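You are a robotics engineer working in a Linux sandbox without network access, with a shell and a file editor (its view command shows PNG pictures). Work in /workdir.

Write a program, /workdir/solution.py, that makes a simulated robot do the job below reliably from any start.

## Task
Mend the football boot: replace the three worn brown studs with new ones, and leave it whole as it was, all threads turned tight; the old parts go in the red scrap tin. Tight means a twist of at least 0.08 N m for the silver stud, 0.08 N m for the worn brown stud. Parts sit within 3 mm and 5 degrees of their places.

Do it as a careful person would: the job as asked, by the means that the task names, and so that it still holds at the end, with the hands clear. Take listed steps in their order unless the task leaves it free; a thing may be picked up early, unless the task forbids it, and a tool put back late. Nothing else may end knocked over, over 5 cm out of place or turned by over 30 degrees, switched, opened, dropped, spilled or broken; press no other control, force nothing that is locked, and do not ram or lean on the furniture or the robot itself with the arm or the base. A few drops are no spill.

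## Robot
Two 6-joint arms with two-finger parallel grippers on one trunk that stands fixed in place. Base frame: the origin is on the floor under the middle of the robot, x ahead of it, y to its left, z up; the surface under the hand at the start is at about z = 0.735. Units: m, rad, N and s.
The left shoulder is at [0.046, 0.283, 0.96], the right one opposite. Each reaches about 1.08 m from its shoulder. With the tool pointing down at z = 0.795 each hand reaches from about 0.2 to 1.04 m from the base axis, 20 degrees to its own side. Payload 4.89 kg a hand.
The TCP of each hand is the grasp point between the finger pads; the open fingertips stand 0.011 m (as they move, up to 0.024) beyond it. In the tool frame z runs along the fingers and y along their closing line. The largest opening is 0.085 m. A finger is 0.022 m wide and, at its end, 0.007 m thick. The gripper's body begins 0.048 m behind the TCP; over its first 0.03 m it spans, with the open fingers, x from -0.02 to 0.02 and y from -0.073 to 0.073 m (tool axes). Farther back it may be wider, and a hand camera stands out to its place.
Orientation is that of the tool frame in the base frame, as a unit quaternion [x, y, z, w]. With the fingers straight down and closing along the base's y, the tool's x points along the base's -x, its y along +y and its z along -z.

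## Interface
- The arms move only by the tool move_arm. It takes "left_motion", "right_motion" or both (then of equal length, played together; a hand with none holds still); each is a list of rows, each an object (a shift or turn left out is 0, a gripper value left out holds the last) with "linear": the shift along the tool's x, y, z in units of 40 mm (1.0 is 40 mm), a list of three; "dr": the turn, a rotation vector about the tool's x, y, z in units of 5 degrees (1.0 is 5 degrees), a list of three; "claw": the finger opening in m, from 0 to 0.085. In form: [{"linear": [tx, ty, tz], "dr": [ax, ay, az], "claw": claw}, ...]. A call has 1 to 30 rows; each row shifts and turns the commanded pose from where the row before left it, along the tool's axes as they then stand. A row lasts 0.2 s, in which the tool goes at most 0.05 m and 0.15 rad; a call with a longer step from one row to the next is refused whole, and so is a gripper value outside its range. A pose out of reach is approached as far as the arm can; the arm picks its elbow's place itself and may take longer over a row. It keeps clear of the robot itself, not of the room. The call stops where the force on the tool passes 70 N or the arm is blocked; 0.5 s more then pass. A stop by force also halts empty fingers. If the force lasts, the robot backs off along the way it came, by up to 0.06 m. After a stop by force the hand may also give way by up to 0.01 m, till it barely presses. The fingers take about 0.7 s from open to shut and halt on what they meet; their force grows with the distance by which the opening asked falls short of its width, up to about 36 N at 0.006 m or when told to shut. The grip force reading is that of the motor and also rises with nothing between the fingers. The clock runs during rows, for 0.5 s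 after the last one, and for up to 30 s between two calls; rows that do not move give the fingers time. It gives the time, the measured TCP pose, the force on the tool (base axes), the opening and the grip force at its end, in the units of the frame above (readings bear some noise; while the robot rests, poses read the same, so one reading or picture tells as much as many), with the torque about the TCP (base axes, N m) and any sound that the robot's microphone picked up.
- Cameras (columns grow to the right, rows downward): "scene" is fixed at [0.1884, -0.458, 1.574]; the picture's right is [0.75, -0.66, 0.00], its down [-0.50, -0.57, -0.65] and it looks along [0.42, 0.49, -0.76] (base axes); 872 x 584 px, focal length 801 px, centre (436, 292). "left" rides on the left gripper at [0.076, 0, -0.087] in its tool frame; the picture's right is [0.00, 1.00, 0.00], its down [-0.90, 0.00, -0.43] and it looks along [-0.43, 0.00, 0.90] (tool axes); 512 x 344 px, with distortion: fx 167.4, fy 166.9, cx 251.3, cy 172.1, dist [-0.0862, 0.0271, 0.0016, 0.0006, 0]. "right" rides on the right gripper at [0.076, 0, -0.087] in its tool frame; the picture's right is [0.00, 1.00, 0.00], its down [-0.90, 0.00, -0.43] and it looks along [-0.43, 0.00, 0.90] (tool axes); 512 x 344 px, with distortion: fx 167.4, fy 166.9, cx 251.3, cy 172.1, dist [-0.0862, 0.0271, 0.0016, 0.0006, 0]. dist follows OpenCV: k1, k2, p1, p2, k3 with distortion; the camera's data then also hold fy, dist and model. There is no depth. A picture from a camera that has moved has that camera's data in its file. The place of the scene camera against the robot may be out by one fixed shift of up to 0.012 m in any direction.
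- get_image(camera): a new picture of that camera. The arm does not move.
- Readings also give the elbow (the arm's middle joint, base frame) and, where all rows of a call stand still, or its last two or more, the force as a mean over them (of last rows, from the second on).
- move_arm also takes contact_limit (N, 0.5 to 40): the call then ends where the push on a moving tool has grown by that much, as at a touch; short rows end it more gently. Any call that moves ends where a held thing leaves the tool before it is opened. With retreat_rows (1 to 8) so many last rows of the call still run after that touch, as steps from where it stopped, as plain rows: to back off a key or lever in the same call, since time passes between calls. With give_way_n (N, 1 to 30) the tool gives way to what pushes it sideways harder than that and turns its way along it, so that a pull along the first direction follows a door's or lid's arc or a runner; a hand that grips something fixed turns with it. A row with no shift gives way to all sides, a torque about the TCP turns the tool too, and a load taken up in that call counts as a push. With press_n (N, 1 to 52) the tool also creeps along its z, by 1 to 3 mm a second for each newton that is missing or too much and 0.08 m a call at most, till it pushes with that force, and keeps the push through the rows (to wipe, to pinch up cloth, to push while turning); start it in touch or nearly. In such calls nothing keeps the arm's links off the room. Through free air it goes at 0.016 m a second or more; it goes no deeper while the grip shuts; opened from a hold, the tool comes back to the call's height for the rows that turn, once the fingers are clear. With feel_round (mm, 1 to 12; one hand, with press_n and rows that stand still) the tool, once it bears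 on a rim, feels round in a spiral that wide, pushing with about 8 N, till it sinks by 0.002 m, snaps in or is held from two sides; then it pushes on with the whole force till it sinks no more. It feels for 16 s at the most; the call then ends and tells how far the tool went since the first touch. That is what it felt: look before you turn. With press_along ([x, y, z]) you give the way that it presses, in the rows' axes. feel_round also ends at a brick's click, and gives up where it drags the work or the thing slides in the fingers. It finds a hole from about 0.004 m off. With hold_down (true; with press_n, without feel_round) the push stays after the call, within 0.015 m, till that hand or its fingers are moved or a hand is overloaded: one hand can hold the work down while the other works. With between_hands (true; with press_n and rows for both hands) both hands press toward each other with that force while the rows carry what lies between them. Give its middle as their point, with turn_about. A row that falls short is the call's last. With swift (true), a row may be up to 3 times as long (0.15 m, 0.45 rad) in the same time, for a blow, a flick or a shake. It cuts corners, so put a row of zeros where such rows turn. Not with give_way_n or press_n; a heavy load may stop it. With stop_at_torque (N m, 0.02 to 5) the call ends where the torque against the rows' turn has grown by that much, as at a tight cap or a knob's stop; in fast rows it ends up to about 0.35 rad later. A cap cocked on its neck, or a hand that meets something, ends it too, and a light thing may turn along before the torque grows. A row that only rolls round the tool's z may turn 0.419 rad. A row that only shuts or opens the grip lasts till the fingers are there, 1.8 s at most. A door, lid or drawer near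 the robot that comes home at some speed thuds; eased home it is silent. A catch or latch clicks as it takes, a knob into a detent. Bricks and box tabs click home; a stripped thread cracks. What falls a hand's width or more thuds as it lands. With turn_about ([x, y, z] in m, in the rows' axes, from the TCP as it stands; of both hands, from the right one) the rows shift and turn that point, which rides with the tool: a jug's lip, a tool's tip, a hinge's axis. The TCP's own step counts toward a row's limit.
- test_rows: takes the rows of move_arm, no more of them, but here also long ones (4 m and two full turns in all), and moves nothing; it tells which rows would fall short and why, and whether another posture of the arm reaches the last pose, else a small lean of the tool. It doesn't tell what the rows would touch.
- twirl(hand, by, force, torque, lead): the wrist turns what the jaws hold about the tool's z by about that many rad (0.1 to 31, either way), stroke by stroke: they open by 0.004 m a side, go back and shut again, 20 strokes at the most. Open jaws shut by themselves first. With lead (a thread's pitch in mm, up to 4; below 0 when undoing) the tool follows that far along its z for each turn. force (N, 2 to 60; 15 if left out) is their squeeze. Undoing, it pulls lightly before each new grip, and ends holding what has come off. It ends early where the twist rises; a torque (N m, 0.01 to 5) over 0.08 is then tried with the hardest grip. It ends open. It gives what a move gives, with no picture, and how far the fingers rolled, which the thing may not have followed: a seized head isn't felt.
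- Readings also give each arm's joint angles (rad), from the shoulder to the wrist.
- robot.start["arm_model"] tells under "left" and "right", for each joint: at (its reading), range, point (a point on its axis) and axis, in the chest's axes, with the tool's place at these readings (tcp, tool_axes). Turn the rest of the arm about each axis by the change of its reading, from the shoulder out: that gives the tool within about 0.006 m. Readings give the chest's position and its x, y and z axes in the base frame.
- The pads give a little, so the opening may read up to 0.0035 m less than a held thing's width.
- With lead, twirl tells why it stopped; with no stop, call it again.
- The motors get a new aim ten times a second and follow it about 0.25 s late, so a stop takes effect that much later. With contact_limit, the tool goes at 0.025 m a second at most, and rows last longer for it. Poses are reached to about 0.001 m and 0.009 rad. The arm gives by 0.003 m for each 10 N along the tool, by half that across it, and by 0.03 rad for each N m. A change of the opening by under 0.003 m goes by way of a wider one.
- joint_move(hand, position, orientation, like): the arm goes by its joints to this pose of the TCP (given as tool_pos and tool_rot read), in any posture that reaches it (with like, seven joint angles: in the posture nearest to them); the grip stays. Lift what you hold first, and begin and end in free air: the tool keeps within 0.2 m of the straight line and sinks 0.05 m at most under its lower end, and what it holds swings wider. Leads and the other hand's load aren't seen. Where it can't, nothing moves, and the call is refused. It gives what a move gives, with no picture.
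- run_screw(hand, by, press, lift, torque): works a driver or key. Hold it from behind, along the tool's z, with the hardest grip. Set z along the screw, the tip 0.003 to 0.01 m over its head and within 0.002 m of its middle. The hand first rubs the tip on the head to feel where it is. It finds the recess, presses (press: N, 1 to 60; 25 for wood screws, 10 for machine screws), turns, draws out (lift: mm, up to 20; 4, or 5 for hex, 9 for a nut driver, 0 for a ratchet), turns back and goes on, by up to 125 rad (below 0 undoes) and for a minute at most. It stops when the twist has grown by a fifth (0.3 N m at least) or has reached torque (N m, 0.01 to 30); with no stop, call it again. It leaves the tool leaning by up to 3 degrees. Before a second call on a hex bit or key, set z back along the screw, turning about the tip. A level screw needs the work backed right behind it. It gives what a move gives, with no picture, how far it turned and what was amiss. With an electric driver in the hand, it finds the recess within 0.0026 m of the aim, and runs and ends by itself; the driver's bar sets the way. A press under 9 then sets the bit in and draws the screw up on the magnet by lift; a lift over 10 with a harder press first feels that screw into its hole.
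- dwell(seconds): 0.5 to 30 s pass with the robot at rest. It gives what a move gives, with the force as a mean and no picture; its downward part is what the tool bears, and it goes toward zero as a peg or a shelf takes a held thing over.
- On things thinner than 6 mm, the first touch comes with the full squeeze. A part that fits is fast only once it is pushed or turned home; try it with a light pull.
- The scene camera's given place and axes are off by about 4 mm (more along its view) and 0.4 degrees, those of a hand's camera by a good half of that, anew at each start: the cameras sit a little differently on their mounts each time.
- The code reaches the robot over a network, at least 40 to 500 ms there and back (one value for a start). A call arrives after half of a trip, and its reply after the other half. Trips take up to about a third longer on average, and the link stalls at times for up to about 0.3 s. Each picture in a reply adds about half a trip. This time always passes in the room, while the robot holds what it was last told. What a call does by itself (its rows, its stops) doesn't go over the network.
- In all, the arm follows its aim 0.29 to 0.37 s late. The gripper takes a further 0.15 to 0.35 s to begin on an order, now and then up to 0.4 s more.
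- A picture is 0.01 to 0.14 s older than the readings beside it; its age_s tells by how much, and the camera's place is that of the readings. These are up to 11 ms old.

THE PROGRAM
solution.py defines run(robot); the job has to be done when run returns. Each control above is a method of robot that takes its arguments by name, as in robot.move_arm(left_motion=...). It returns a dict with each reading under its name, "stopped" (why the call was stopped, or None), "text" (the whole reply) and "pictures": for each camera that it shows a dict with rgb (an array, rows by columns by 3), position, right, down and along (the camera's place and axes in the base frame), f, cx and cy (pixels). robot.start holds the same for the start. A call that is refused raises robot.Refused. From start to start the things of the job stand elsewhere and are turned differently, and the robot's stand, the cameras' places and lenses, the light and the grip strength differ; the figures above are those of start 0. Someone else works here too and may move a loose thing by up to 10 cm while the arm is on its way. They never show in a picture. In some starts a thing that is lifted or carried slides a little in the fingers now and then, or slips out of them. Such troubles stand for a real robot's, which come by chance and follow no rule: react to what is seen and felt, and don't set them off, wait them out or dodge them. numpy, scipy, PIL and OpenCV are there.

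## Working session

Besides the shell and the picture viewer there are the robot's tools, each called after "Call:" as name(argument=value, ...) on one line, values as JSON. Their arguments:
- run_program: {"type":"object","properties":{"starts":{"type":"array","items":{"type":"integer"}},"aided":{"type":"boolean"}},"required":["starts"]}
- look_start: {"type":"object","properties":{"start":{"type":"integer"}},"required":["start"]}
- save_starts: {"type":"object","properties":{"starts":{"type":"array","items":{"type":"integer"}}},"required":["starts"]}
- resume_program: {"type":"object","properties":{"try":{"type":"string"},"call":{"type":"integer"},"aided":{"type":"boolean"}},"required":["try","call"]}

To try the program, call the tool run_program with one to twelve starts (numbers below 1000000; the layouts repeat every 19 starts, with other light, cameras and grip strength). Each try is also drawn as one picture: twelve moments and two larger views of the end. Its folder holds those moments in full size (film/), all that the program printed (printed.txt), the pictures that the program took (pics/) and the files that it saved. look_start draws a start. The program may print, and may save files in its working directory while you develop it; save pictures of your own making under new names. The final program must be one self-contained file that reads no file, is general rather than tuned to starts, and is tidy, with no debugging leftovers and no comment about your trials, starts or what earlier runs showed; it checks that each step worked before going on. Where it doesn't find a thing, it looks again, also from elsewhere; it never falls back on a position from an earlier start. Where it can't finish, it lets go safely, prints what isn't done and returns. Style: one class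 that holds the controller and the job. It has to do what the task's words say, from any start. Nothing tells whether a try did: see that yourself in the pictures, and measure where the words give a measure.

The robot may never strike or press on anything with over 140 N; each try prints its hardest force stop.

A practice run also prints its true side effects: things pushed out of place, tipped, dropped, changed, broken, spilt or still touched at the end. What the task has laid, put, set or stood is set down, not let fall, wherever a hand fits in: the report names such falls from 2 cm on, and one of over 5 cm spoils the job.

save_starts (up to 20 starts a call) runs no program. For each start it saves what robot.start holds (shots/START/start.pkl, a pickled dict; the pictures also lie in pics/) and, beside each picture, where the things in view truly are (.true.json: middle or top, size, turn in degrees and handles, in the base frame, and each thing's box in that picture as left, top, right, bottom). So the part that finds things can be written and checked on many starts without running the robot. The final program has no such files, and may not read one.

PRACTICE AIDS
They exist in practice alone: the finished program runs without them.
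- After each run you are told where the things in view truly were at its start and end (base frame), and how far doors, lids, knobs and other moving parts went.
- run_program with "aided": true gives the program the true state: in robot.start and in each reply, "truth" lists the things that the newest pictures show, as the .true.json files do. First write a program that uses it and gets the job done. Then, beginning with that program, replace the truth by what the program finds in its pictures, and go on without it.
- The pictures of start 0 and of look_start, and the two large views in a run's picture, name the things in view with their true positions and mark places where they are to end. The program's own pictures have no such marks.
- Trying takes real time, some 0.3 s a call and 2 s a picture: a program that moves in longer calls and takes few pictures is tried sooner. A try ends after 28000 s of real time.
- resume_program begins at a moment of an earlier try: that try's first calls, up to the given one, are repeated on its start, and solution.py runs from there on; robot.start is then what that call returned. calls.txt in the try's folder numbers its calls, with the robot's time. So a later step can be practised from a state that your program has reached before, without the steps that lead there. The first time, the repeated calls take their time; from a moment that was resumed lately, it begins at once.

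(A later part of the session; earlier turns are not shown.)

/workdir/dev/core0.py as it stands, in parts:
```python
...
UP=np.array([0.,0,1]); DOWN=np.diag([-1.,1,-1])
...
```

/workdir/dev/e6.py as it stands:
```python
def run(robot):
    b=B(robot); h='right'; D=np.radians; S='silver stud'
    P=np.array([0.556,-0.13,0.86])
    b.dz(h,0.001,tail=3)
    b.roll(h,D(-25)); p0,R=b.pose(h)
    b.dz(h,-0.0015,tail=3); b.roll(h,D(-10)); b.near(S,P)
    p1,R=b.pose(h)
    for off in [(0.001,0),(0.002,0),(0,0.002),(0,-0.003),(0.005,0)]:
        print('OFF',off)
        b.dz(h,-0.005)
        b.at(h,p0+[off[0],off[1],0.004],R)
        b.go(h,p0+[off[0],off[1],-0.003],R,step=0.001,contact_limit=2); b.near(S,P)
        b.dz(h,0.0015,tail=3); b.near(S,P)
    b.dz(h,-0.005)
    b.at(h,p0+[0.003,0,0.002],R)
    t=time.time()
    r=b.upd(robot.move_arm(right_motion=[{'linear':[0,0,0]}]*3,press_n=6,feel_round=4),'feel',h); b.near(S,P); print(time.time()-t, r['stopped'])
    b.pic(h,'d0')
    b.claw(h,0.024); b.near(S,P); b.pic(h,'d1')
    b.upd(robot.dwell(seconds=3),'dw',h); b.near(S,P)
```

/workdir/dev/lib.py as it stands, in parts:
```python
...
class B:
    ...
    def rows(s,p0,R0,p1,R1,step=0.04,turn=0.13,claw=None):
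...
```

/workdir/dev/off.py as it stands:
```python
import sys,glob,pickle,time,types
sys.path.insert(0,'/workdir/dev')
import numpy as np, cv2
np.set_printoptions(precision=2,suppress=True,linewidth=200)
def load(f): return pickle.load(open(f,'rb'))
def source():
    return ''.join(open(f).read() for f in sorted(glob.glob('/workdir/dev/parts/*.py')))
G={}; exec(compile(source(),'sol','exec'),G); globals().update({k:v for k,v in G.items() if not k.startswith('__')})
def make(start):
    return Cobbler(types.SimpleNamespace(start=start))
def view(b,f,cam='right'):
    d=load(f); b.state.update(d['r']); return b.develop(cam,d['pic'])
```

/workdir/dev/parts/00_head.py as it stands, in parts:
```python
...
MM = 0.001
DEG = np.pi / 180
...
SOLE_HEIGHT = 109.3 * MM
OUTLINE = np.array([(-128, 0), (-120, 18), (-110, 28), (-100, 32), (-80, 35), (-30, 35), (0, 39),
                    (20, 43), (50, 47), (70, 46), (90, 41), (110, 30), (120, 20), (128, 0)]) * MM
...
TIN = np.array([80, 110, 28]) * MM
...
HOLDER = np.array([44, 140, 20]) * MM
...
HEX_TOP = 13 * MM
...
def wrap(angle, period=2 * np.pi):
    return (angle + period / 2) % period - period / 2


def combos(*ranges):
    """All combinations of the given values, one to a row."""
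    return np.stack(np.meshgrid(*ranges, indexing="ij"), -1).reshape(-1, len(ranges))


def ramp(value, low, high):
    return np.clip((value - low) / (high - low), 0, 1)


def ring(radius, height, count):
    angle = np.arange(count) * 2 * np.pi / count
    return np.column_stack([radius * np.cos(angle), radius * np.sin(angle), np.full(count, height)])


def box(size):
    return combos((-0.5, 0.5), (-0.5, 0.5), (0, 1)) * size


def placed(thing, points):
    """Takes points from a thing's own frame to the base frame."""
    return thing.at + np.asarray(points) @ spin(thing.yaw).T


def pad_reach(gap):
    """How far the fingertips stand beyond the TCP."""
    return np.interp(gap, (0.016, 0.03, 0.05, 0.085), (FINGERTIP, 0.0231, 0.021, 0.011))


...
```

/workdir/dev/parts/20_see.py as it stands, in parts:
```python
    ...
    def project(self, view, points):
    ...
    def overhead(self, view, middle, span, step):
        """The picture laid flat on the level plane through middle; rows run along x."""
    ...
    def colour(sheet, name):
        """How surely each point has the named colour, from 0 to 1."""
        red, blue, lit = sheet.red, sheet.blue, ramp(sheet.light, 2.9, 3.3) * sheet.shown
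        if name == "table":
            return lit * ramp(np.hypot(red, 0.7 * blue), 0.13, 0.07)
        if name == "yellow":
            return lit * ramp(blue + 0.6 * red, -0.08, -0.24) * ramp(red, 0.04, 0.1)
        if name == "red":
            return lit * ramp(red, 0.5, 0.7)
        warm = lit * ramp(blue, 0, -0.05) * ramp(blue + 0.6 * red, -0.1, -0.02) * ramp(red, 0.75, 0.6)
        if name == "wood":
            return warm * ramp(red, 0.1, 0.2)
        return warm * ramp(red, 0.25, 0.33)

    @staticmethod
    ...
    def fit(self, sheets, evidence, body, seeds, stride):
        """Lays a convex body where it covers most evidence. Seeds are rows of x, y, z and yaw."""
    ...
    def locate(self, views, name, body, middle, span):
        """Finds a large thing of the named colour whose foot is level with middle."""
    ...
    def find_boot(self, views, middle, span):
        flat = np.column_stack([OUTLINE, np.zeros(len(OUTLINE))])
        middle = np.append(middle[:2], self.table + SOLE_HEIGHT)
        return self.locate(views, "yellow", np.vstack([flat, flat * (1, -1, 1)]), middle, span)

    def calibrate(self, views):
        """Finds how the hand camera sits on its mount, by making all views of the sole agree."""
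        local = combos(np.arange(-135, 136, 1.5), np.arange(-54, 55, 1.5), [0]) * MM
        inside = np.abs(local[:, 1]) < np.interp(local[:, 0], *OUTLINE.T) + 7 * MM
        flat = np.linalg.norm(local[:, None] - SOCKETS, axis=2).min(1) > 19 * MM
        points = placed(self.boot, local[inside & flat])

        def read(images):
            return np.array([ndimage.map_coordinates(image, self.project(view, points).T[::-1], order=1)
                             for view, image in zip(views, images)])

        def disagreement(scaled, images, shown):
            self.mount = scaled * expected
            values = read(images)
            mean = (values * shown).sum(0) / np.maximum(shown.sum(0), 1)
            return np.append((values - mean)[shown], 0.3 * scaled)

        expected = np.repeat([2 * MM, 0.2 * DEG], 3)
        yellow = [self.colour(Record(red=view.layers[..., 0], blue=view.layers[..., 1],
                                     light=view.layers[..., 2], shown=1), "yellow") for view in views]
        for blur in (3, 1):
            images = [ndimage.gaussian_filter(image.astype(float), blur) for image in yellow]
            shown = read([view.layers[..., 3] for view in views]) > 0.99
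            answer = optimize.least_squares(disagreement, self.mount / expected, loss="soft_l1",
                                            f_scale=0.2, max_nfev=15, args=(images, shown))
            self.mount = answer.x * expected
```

View /workdir/dev/m.png

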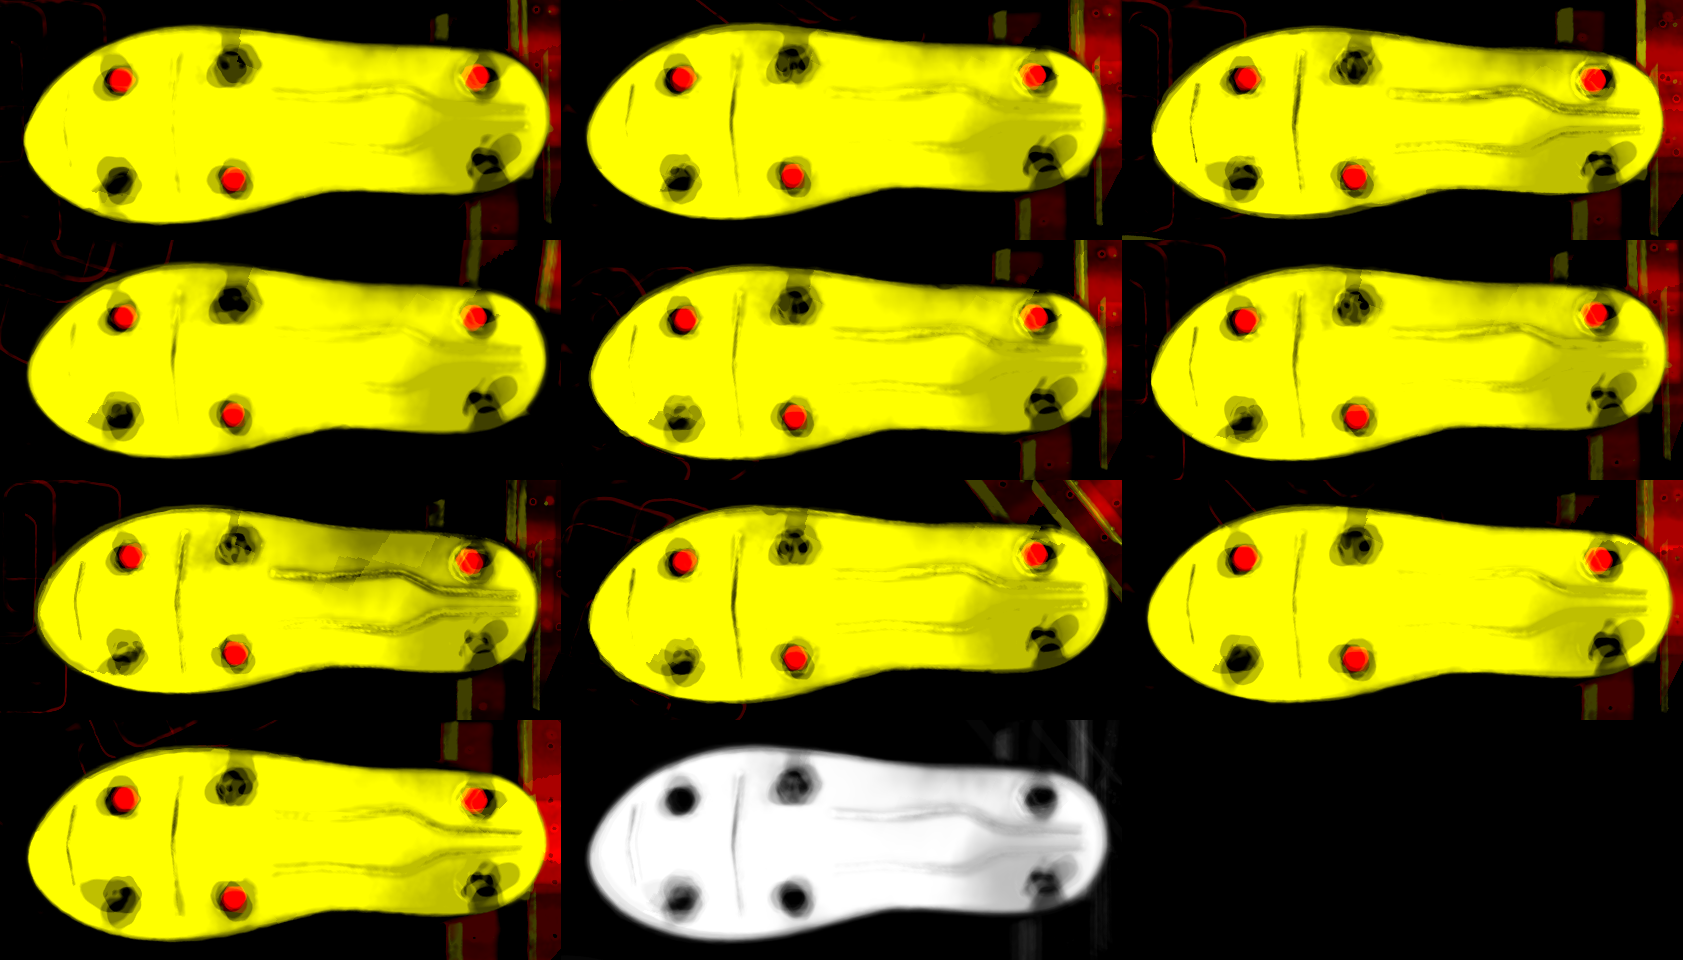

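```bash
cd /workdir/dev; python3 - <<'E'
import re
s=open('parts/20_see.py').read()
i=s.index('    def calibrate(')
s=s[:i]+'''    def calibrate(self, views):
        """Finds how the hand camera sits on its mount: all views must agree on the sole's lines."""
        local = combos(np.arange(-120, 121, 1.0), np.arange(-45, 46, 1.0), [0]) * MM
        inside = np.abs(local[:, 1]) < np.interp(local[:, 0], *OUTLINE.T) - 9 * MM
        flat = np.linalg.norm(local[:, None] - SOCKETS, axis=2).min(1) > 16 * MM
        points = placed(self.boot, local[inside & flat])
        expected = np.repeat([2 * MM, 0.25 * DEG], 3)

        def read(images):
            return np.array([ndimage.map_coordinates(image, self.project(view, points).T[::-1], order=1)
                             for view, image in zip(views, images)])

        def disagreement(scaled, images, shown):
            self.mount = scaled * expected
            values = read(images) * shown
            values /= np.sqrt((values ** 2).sum(1) / (shown.sum(1) + 1))[:, None] + 1e-6
            mean = values.sum(0) / np.maximum(shown.sum(0), 1)
            return np.append((values - mean)[shown], 3 * scaled)

        lines = [cv2.morphologyEx(view.layers[..., 2].copy(), cv2.MORPH_BLACKHAT, np.ones((7, 7)))
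                 for view in views]
        for blur in (3, 1):
            images = [ndimage.gaussian_filter(image.astype(float), blur) for image in lines]
            shown = read([view.layers[..., 3] for view in views]) > 0.99
            answer = optimize.least_squares(disagreement, self.mount / expected, loss="soft_l1",
                                            f_scale=0.5, max_nfev=20, args=(images, shown))
            self.mount = answer.x * expected

    def find_brown(self, views, foot):
        """Measures a brown stud that stands near foot; match tells how much of it is there."""
        sheets = [self.overhead(view, foot + UP * HEX_TOP, 30 * MM, 0.5 * MM) for view in views]
        evidence = [2 * self.colour(sheet, "brown") - sheet.shown for sheet in sheets]
        body = np.vstack([ring(9.2 * MM, SHANK, 6), ring(9.2 * MM, HEX_TOP, 6),
                          ring(6 * MM, LENGTH["brown"], 6)])
        ticks = np.arange(-8, 9, 2) * MM
        seeds = combos(foot[0] + ticks, foot[1] + ticks, [foot[2]], np.arange(0, 60, 15) * DEG)
        stud = self.fit(sheets, evidence, body, seeds, MM)
        stud.match = stud.score / FLATS ** 2
        return stud

'''
open('parts/20_see.py','w').write(s)
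E
cat > t2.py <<'E'
from off import *
ims=[]; acc=[]
for d in sorted(glob.glob('/workdir/runs/013_*')):
    S=load(d+'/start.pkl'); T=S['truth']; b=make(S['start']); b.hand='right'
    br=np.array([t['centre'] for t in T if t['name']=='worn brown stud'])
    c=np.array([br[:,0].min()+0.022,br[:,1].min()+0.08,0])
    t=time.time()
    V=[view(b,f'{d}/{n}.pkl') for n in ('w0','v0','v1','v2','v3')]
    b.boot=b.find_boot(V,c,0.2); b.boot.yaw=-np.pi/2
    b.calibrate(V); t1=time.time()-t
    B=Record(at=c+UP*0.842,yaw=-np.pi/2)
    print(d[-2:],'mount',b.mount[:3]*1000,b.mount[3:]/DEG,round(t1,1),end=' ')
    for p in placed(B,SOCKETS):
        s=b.find_brown(V,p)
        if s.match>0: print((s.at-p)[:2]*1000,round(wrap(s.yaw+np.pi/2,np.pi/3)/DEG),round(s.match,2),end=' ')
        else: print(round(s.match,1),end=' ')
    print()
    sh=[b.overhead(v,c+UP*(b.table+SOLE_HEIGHT),0.14,0.0005) for v in V]
    n=np.maximum(1,sum(s.shown*1.0 for s in sh))
    Y=sum(b.colour(s,'yellow') for s in sh)/n
    acc.append(Y)
    L=sum(s.shown*s.light for s in sh)/n; R=sum(s.shown*s.red for s in sh)/n; Bl=sum(s.shown*s.blue for s in sh)/n
    g=L-(R+Bl)/3
    ims.append(np.clip(np.exp(np.dstack([g+Bl-.15,g,g+R-.15]))/220,0,1)[160:400])
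ims.append(np.dstack([np.mean(acc,0)]*3)[160:400]); ims.append(ims[-1]*0)
np.save('solemean.npy',np.mean(acc,0))
cv2.imwrite('m.png',(np.vstack([np.hstack(ims[i:i+3]) for i in range(0,12,3)])*255).astype(np.uint8))
M=np.mean(acc,0)
for u in (-128,-125,-120,-110,-100,-80,-50,-30,-15,0,20,35,50,70,90,100,110,120,125,128):
    col=M[:,280-2*u]; k=np.where(col[170:390]>0.5)[0]+170
    if len(k): print(u,(k.min()-280)/2,(k.max()-280)/2,end=' | ')
E
python3 t2.py
```

```text
19 mount [-0.02 -0.86  0.35] [-0.16  0.04  0.15] 7.6 -0.8 [0.63 1.38] -15 0.19 [-0.75 -0.63] 12 0.09 -0.6 -0.6 [3. 0.] -30 0.15 
20 mount [ 0.06 -0.69  5.07] [-0.01 -0.24  0.41] 7.5 -0.8 [-1.5   0.63] 15 0.11 [-0.62 -1.  ] 7 0.06 -0.6 -0.6 [ 2.   -0.25] 15 0.05 
22 mount [-0.03  1.21  2.13] [ 0.04 -0.26  0.14] 8.6 [44.  9.] 13 0.0 [0.5 1. ] 28 0.11 [ 0.88 -0.37] -2 0.18 -0.6 -0.8 [ 3.13 -1.13] 14 0.1 
24 mount [-1.28 -1.44 -6.56] [-0.36  0.29 -0.02] 9.3 -0.8 [-2.12  1.88] -29 0.1 [-1.87  0.75] 0 0.02 -0.6 [ 15.88 -40.88] 26 0.03 [ 0.75 -0.5 ] -15 0.02 
25 mount [-1.58 -0.68 -3.87] [-0.23  0.01  0.03] 8.2 -0.8 [-1.25  0.75] 21 0.14 [ 0.25 -0.25] 15 0.08 -0.6 [ 10.88 -38.88] -15 0.01 [2.5  0.87] 30 0.07 
28 mount [-1.21  0.91 -1.71] [ 0.31  0.02 -0.02] 8.2 -0.8 [-0.25 -0.13] -19 0.19 [-1.88  0.25] 0 0.11 -0.6 -0.6 [2.  0.5] 15 0.12 
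29 mount [ 1.91 -0.61 -0.78] [0.02 0.05 0.11] 8.3 -0.8 [-0.88  1.38] -16 0.26 [-1.87  0.63] 15 0.13 -0.6 [ 43.   -25.88] -6 0.12 [3.   0.12] 17 0.17 
31 mount [ 0.87  1.21 -3.58] [-0.01 -0.05 -0.21] 6.8 -0.8 [-1.25  0.38] 23 0.14 [-0.87  1.38] 0 0.04 -0.6 -0.3 -0.0 
32 mount [ 1.07 -0.01  1.7 ] [-0.19 -0.08  0.27] 7.9 -0.9 [0.   1.88] -30 0.2 [0.25 0.38] 12 0.15 -0.6 [ 19.   -41.13] -3 0.03 [3.5  0.62] 15 0.2 
35 mount [1.   0.86 0.91] [-0.1   0.03  0.03] 7.7 [44.    5.75] 11 0.0 [1.25 2.38] -14 0.19 [1.37 0.88] -1 0.19 [14.5  39.88] 15 0.01 -0.8 [3.37 1.5 ] 20 0.17 
-128 -21.5 22.0 | -125 -24.5 26.0 | -120 -28.0 29.5 | -110 -32.0 16.5 | -100 -32.0 15.5 | -80 -35.5 37.0 | -50 -36.0 35.5 | -30 -38.5 35.0 | -15 -41.0 37.0 | 0 -44.0 40.5 | 20 -44.5 45.5 | 35 -47.0 48.5 | 50 -47.5 50.0 | 70 -44.5 49.5 | 90 -37.5 45.5 | 100 -32.0 42.0 | 110 -24.0 36.5 | 120 -13.5 28.5 | 125 -5.5 22.0 | 128 1.5 15.5 | 
```

View /workdir/dev/m.png

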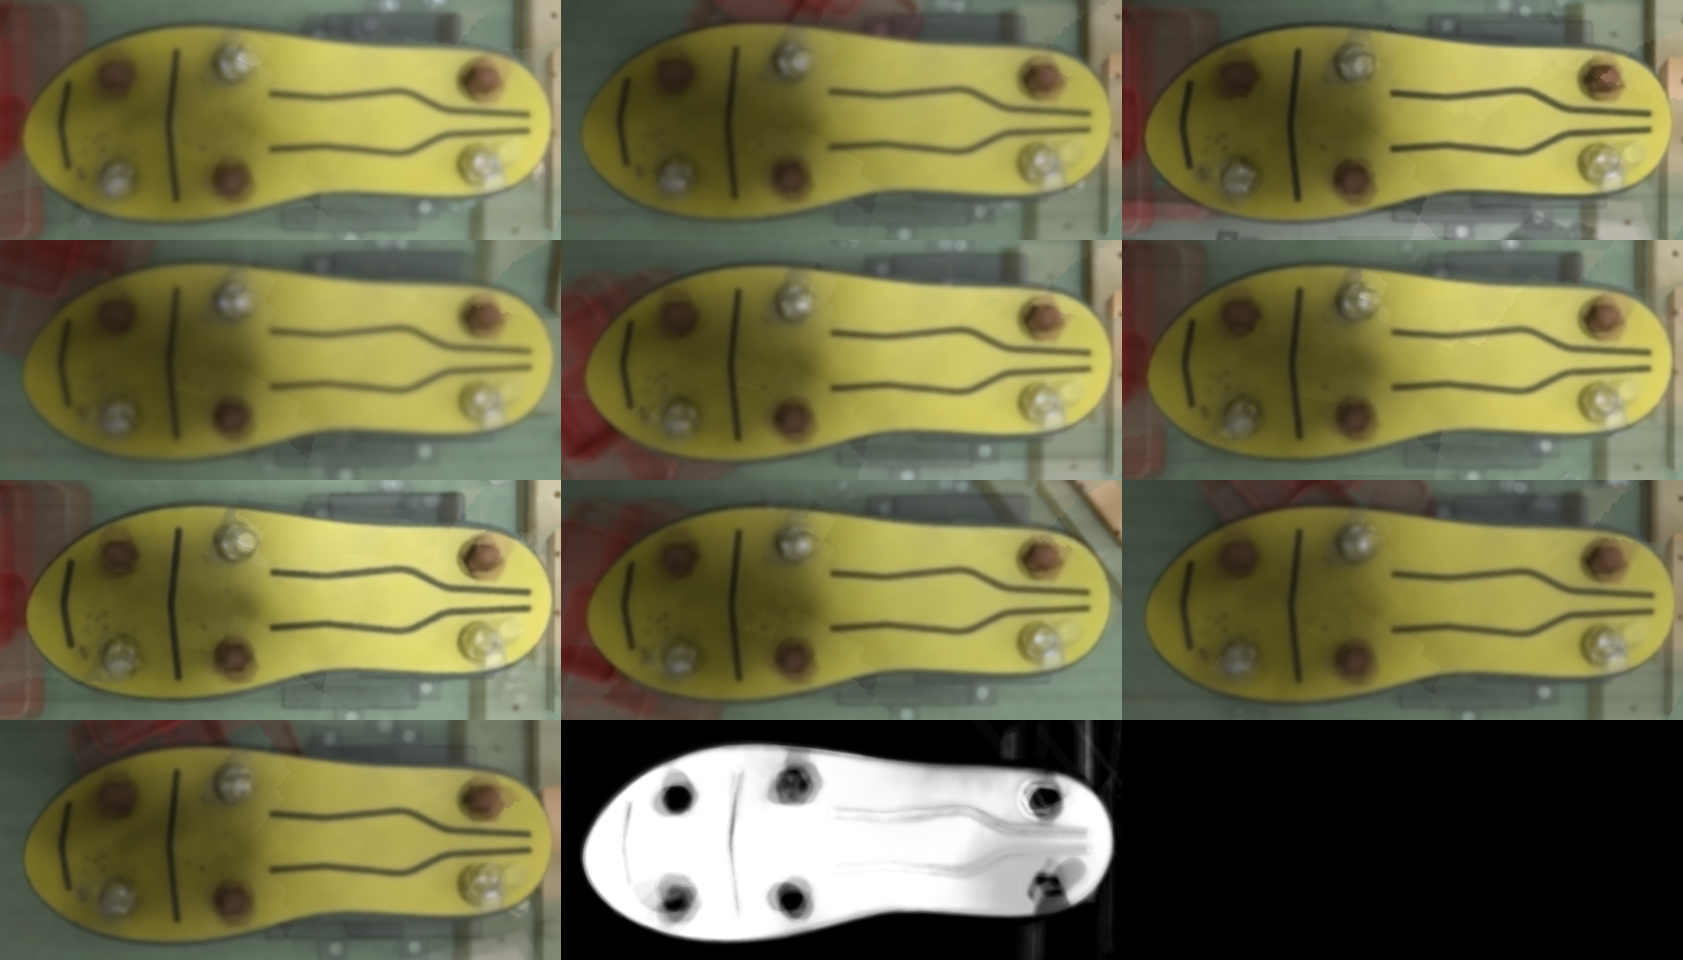

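```bash
cd /workdir/dev; python3 - <<'E'
s=open('parts/00_head.py').read()
i=s.index('OUTLINE ='); j=s.index('WAIST =')
s=s[:i]+'''OUTLINE = np.array([(-133, -1, 1), (-128, -20, 20), (-118, -29, 30), (-100, -35, 36), (-80, -36, 37),
                    (-35, -37, 35), (0, -43, 40), (20, -45, 45), (50, -47, 49), (70, -44, 49),
                    (90, -37, 45), (110, -24, 36), (124, -7, 23), (130, 7, 9)]) * MM
SOCKETS = np.array([(-98, 21, 0), (-98, -21, 0), (24, 29, 0), (24, -29, 0),
                    (80, 28, 0), (80, -22, 0)]) * MM
'''+s[j:]
s=s.replace('''def pad_reach(gap):''','''def off_sole(local):
    """How far points in the boot's frame lie outside the sole's outline; negative within."""
    along, right, left = OUTLINE.T
    u, v = local[..., 0], local[..., 1]
    return np.maximum.reduce([np.interp(u, along, right) - v, v - np.interp(u, along, left),
                              along[0] - u, u - along[-1]])


def pad_reach(gap):''')
open('parts/00_head.py','w').write(s)
s=open('parts/20_see.py').read()
s=s.replace('''        flat = np.column_stack([OUTLINE, np.zeros(len(OUTLINE))])
        middle = np.append(middle[:2], self.table + SOLE_HEIGHT)
        return self.locate(views, "yellow", np.vstack([flat, flat * (1, -1, 1)]), middle, span)
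''','''        sole = np.array([(u, v, 0) for u, *edges in OUTLINE for v in edges])
        return self.locate(views, "yellow", sole, np.append(middle[:2], self.table + SOLE_HEIGHT), span)
''')
s=s.replace("inside = np.abs(local[:, 1]) < np.interp(local[:, 0], *OUTLINE.T) - 9 * MM","inside = off_sole(local) < -10 * MM")
s=s.replace('''        warm = lit * ramp(blue, 0, -0.05) * ramp(blue + 0.6 * red, -0.1, -0.02) * ramp(red, 0.75, 0.6)
        if name == "wood":
            return warm * ramp(red, 0.1, 0.2)
        return warm * ramp(red, 0.25, 0.33)
''','''        warm = lit * ramp(blue, 0, -0.05) * ramp(red, 0.75, 0.6)
        if name == "wood":
            return warm * ramp(red, 0.1, 0.2) * ramp(blue + 0.6 * red, -0.1, -0.02)
        return warm * ramp(red, 0.21, 0.3)
''')
s=s.replace("sheets = [self.overhead(view, foot + UP * HEX_TOP, 30 * MM, 0.5 * MM) for view in views]","sheets = [self.overhead(view, foot + UP * HEX_TOP, 24 * MM, 0.5 * MM) for view in views]")
s=s.replace("ticks = np.arange(-8, 9, 2) * MM","ticks = np.arange(-6, 7, 2) * MM")
open('parts/20_see.py','w').write(s)
E
cat > t3.py <<'E'
from off import *
ims=[]; M={}
for d in sorted(glob.glob('/workdir/runs/013_*')):
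    S=load(d+'/start.pkl'); T=S['truth']+load(d+'/truth.pkl'); b=make(S['start']); b.hand='right'
    br=np.array([t['centre'] for t in T if t['name']=='worn brown stud'])
    c=np.array([br[:,0].min()+0.022,br[:,1].min()+0.08,0])
    V=[view(b,f'{d}/{n}.pkl') for n in ('w0','v0','v1','v2','v3')]
    b.boot=b.find_boot(V,c,0.2)
    b.calibrate(V); M[d]=b.mount
    b.boot=b.find_boot(V,c,0.2)
    B=Record(at=c+UP*0.842,yaw=-np.pi/2)
    print(d[-2:],'mount',b.mount[:3]*1000,b.mount[3:]/DEG,(b.boot.at-c)[:2]*1000,round(wrap(b.boot.yaw)/DEG,1),round(b.boot.match,2),end=' ')
    for p in placed(B,SOCKETS):
        s=b.find_brown(V,p)
        if s.match>0.2: print((s.at-p)[:2]*1000,round(wrap(s.yaw+np.pi/2,np.pi/3)/DEG),round(s.match,2),end=' ')
        else: print(round(s.match,1),end=' ')
    print()
    for name,col,size in (('red scrap tin','red',TIN),('stud holder','wood',HOLDER)):
        t0=time.time(); x=b.locate(V,col,box(size),c+UP*b.table,0.4)
        t=[t for t in T if t['name']==name][0]
        print('   ',name,(x.at-t['centre'])[:2]*1000,round(wrap(x.yaw/DEG-t['yaw'],180),1),round(x.match,2),round(time.time()-t0,1),end='')
    print()
pickle.dump(M,open('mounts.pkl','wb'))
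E
python3 t3.py
```

```text
19 mount [-0.03 -0.82  0.4 ] [-0.15  0.04  0.14] [ 0.25 -0.62] -91.0 0.62 -0.8 [1.13 0.88] 0 0.77 [ 0.5  -0.13] -1 0.77 -0.6 0.0 [0.5 0. ] -4 0.8 
    red scrap tin [ 0.38 -2.  ] -1.8 0.67 1.5    stud holder [1.88 2.5 ] 0.9 0.51 1.5
20 mount [-0.66 -0.57  6.19] [ 0.04 -0.   -0.03] [-1.  -0.5] -90.0 0.61 0.1 [-0.5  -0.13] 0 0.64 [-0.75 -0.75] -5 0.72 -0.0 0.0 [-0.5  -0.38] 0 0.73 
    red scrap tin [-0.5  0.5] 1.9 0.75 1.4    stud holder [-1.    2.25] 1.1 0.62 1.5
22 mount [-0.1   1.21  2.14] [ 0.04 -0.24  0.11] [-0.25  1.5 ] -91.3 0.6 -0.8 [0.5  0.38] 0 0.6 [ 0.37 -0.12] 0 0.75 0.0 -0.7 [-0.13 -0.13] 3 0.71 
    red scrap tin [ 0.25 -2.25] -1.4 0.73 2.1    stud holder [0.38 2.13] 1.2 0.66 2.4
24 mount [-1.88 -1.39 -6.06] [-0.34  0.48 -0.37] [-1.   0.5] -90.0 0.61 -0.8 [-1.38  1.13] -8 0.62 [-0.75  0.25] -6 0.71 -0.6 0.0 [-0.37  0.  ] 7 0.75 
    red scrap tin [-0.25 -1.25] 0.6 0.67 2.1    stud holder [-1.75  3.13] 0.8 0.7 2.0
25 mount [-1.67 -0.68 -3.87] [-0.23  0.04 -0.03] [0.  0.5] -90.0 0.6 -0.8 [0.13 0.75] 0 0.67 [0.   0.25] -8 0.74 0.0 0.0 [0.25 0.25] 0 0.75 
    red scrap tin [0.25 0.5 ] 1.1 0.5 2.1    stud holder [0.   3.25] 0.3 0.63 2.2
28 mount [-1.34  0.95 -1.51] [ 0.32  0.06 -0.11] [-0.25  0.5 ] -90.0 0.59 -0.8 [0.   0.38] -1 0.74 [-0.5  0.5] -1 0.73 -0.6 0.0 [-0.38  1.  ] 6 0.72 
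    red scrap tin [-0.5 -1. ] -0.8 0.67 2.1    stud holder [-0.12  2.63] 0.8 0.58 2.3
29 mount [ 1.76 -0.59 -0.68] [0.02 0.1  0.02] [-0.25  2.25] -90.0 0.52 -0.8 [-0.25  1.  ] 0 0.74 [-0.25  1.  ] 0 0.71 -0.6 0.1 [0.13 1.13] 1 0.76 
    red scrap tin [-0.12  0.25] -2.1 0.67 2.3    stud holder [0.   1.75] 0.0 0.49 2.2
31 mount [ 0.22  1.16 -3.85] [-0.03  0.16 -0.7 ] [-0.25  1.5 ] -90.0 0.62 -0.8 [-0.88  0.13] -2 0.7 [0.25 0.75] 0 0.73 -0.6 0.0 [1.25 0.63] 0 0.7 
    red scrap tin [2.5  0.38] 1.7 0.44 2.0    stud holder [-2.37  0.75] 2.4 0.73 2.1
32 mount [0.5  0.15 2.87] [-0.13  0.11 -0.07] [0.38 0.38] -90.3 0.64 -0.8 [0.62 0.88] 0 0.74 [0.75 0.88] -9 0.76 -0.6 0.0 [0.62 0.75] 3 0.78 
    red scrap tin [1.25 1.5 ] 1.0 0.74 1.5    stud holder [0. 3.] 0.6 0.63 1.5
35 mount [1.01 0.85 1.04] [-0.1   0.02  0.06] [0.  1.5] -90.0 0.63 0.1 [0.87 1.13] 1 0.72 [0.75 0.62] 5 0.76 0.0 0.0 [0.   0.25] -7 0.75 
    red scrap tin [0.5  0.13] 0.8 0.68 1.3    stud holder [1.13 4.13] -0.1 0.73 1.3
```

```bash
cd /workdir/dev; cat > t4.py <<'E'
from off import *
M=load('mounts.pkl'); rows=[]
for d in sorted(glob.glob('/workdir/runs/013_*')):
    S=load(d+'/start.pkl'); T=S['truth']+load(d+'/truth.pkl'); b=make(S['start']); b.hand='right'; b.mount=M[d]
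    V=[view(b,f'{d}/{n}.pkl') for n in ('w0','v0','v1','v2','v3')]
    P={tuple(t['centre']) for t in T if t['name']=='silver stud' and t['centre'][2]<0.8}
    for p in sorted(P):
        row=[]
        for v in V:
            s=b.overhead(v,np.array(p),0.025,0.0008)
            g=s.light-(s.red+s.blue)/3
            im=np.clip(np.exp(np.dstack([g+s.blue-.15,g,g+s.red-.15]))/200,0,1)*s.shown[...,None]
            row.append(im)
        for v in V:
            s=b.overhead(v,np.array(p),0.025,0.0008)
            l=s.light-np.median(s.light)
            row.append(np.clip(np.dstack([.3+s.blue*3,.3+l*.7,.3+s.red*3]),0,1)*s.shown[...,None])
        rows.append(np.hstack(row))
while len(rows)%2: rows.append(rows[0]*0)
h=len(rows)//2
im=np.hstack([np.vstack(rows[:h]),np.vstack(rows[h:])])
cv2.imwrite('m.png',cv2.resize((im*255).astype(np.uint8),None,fx=1.4,fy=1.4))
E
python3 t4.py
```

```text
(no output)
```

View /workdir/dev/m.png

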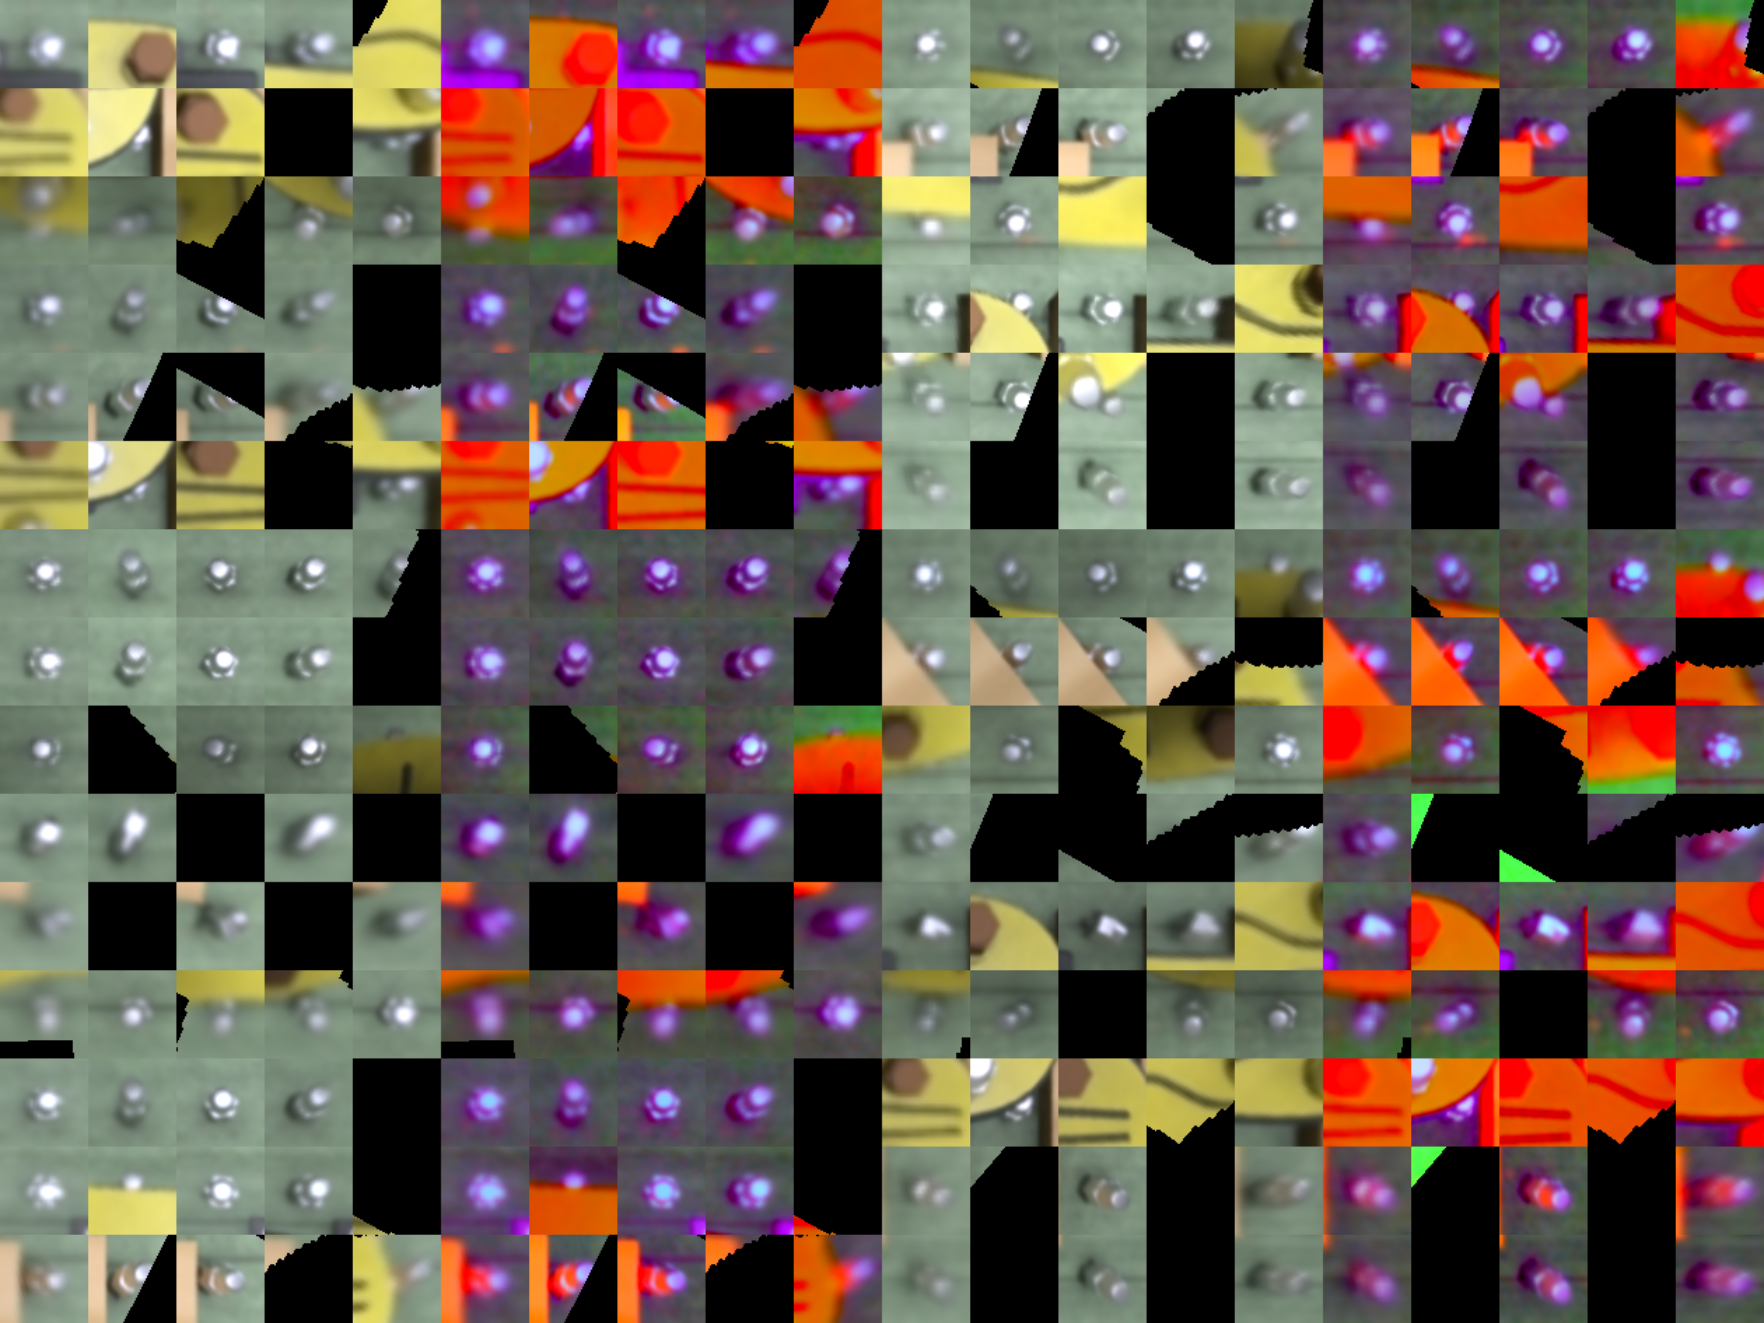

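```bash
cd /workdir/dev; cat ../runs/006_start0/solution.py | tail -60; grep -n "feel_round" -B8 -A25 e6.py | head -90
```

```text
        return r
    def pose(s,h): return np.array(s.r[h+'_tool_pos']),Rot.from_quat(s.r[h+'_tool_rot']).as_matrix()
    def rows(s,p0,R0,p1,R1,step=0.04,turn=0.13,claw=None):
        rv=Rot.from_matrix(R0.T@R1).as_rotvec(); d=np.array(p1)-p0
        n=max(1,int(np.ceil(np.linalg.norm(d)/step)),int(np.ceil(np.linalg.norm(rv)/turn)))
        out=[];R=R0
        for i in range(n):
            row={'linear':[float(x) for x in R.T@d/n/0.04],'dr':[float(x) for x in np.degrees(rv/n)/5]}
            if claw is not None: row['claw']=claw
            out.append(row); R=R@Rot.from_rotvec(rv/n).as_matrix()
        return out
    def go(s,h,p,R=None,step=0.04,claw=None,tag='go',**kw):
        p0,R0=s.pose(h)
        if R is None: R=R0
        rows=s.rows(p0,R0,p,R,step,claw=claw)
        for i in range(0,len(rows),30):
            r=s.upd(s.robot.move_arm(**{h+'_motion':rows[i:i+30]},**kw),tag,h)
        return r
    def claw(s,h,c,n=1): return s.upd(s.robot.move_arm(**{h+'_motion':[{'claw':c}]*n}),'claw',h)
    def pic(s,h,name):
        r=s.robot.get_image(camera=h); s.upd(r)
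        p=r['pictures'][h]
        pickle.dump({'pic':dict(p),'r':{k:v for k,v in s.r.items() if k!='pictures'}},open(f'{name}.pkl','wb'))
        cv2.imwrite(f'{name}.png',p['rgb'][:,:,::-1])
        return p
    def things(s,name):
        t=s.truth
        if isinstance(t,dict): t=t.get('things',t)
        return [x for x in t if x['name']==name]
    def roll(s,h,a,dz=0.0,claw=None,tail=0,rate=0.41,**kw):
        n=int(np.ceil(abs(a)/rate))
        row={'linear':[0,0,dz/n/0.04],'dr':[0,0,float(np.degrees(a/n)/5)]}
        if claw is not None: row['claw']=claw
        return s.upd(s.robot.move_arm(**{h+'_motion':[row]*n+[{'linear':[0,0,0]}]*tail},**kw),'roll%.0f'%np.degrees(a),h)
    def dz(s,h,dz,tail=0,**kw):
        return s.upd(s.robot.move_arm(**{h+'_motion':[{'linear':[0,0,dz/0.04]}]+[{'linear':[0,0,0]}]*tail},**kw),'dz%.4f'%dz,h)
    def at(s,h,p,R=None,**kw):
        s.go(h,p,R,**kw)
        if np.linalg.norm(s.pose(h)[0]-p)>0.0004 and not s.last['stopped']: s.go(h,p,R,tag='fix')
    def near(s,name,p):
        l=s.things(name)
        if not l: return None
        x=min(l,key=lambda t:np.linalg.norm(np.array(t['centre'])-p)); print('   T',name,x['centre'],x['yaw'],x['tilt'],x['foot_top_z']); return x
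def run(robot):
    b=B(robot); h='right'; D=np.radians; S='silver stud'
    R=Rz(D(150))@DOWN
    b.go(h,[0.578,-0.275,0.92],R); b.pic(h,'c0')
    b.go(h,[0.578,-0.275,0.78],R)
    b.go(h,[0.578,-0.275,0.755],R,step=0.004,contact_limit=2)
    b.dz(h,-0.001); b.claw(h,0.028); b.go(h,[0.578,-0.275,0.92],R); b.pic(h,'c1')
    s=np.array([0.669,-0.163,0.746])
    b.go(h,[s[0],s[1],0.92],R,claw=0.035); b.pic(h,'c2')
    b.at(h,[s[0],s[1],0.80],R); b.pic(h,'c3')
    b.at(h,[s[0],s[1],0.7635],R,contact_limit=3); b.pic(h,'c4')
    b.claw(h,0.0); b.near(S,s); b.pic(h,'c5');b.near(S,s)
    b.go(h,[s[0],s[1],0.92],R); b.pic(h,'c6'); b.near(S,b.pose(h)[0])
    R=Rz(D(150))@DOWN
    b.go(h,[0.556,-0.13,0.92],R); b.pic(h,'c7')
    b.at(h,[0.556,-0.13,0.885],R); b.pic(h,'c8'); b.near(S,b.pose(h)[0])
    b.go(h,[0.556,-0.13,0.865],R,step=0.001,contact_limit=2); b.pic(h,'c9'); b.near(S,b.pose(h)[0])
9-        print('OFF',off)
10-        b.dz(h,-0.005)
11-        b.at(h,p0+[off[0],off[1],0.004],R)
12-        b.go(h,p0+[off[0],off[1],-0.003],R,step=0.001,contact_limit=2); b.near(S,P)
13-        b.dz(h,0.0015,tail=3); b.near(S,P)
14-    b.dz(h,-0.005)
15-    b.at(h,p0+[0.003,0,0.002],R)
16-    t=time.time()
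17:    r=b.upd(robot.move_arm(right_motion=[{'linear':[0,0,0]}]*3,press_n=6,feel_round=4),'feel',h); b.near(S,P); print(time.time()-t, r['stopped'])
18-    b.pic(h,'d0')
19-    b.claw(h,0.024); b.near(S,P); b.pic(h,'d1')
20-    b.upd(robot.dwell(seconds=3),'dw',h); b.near(S,P)
```

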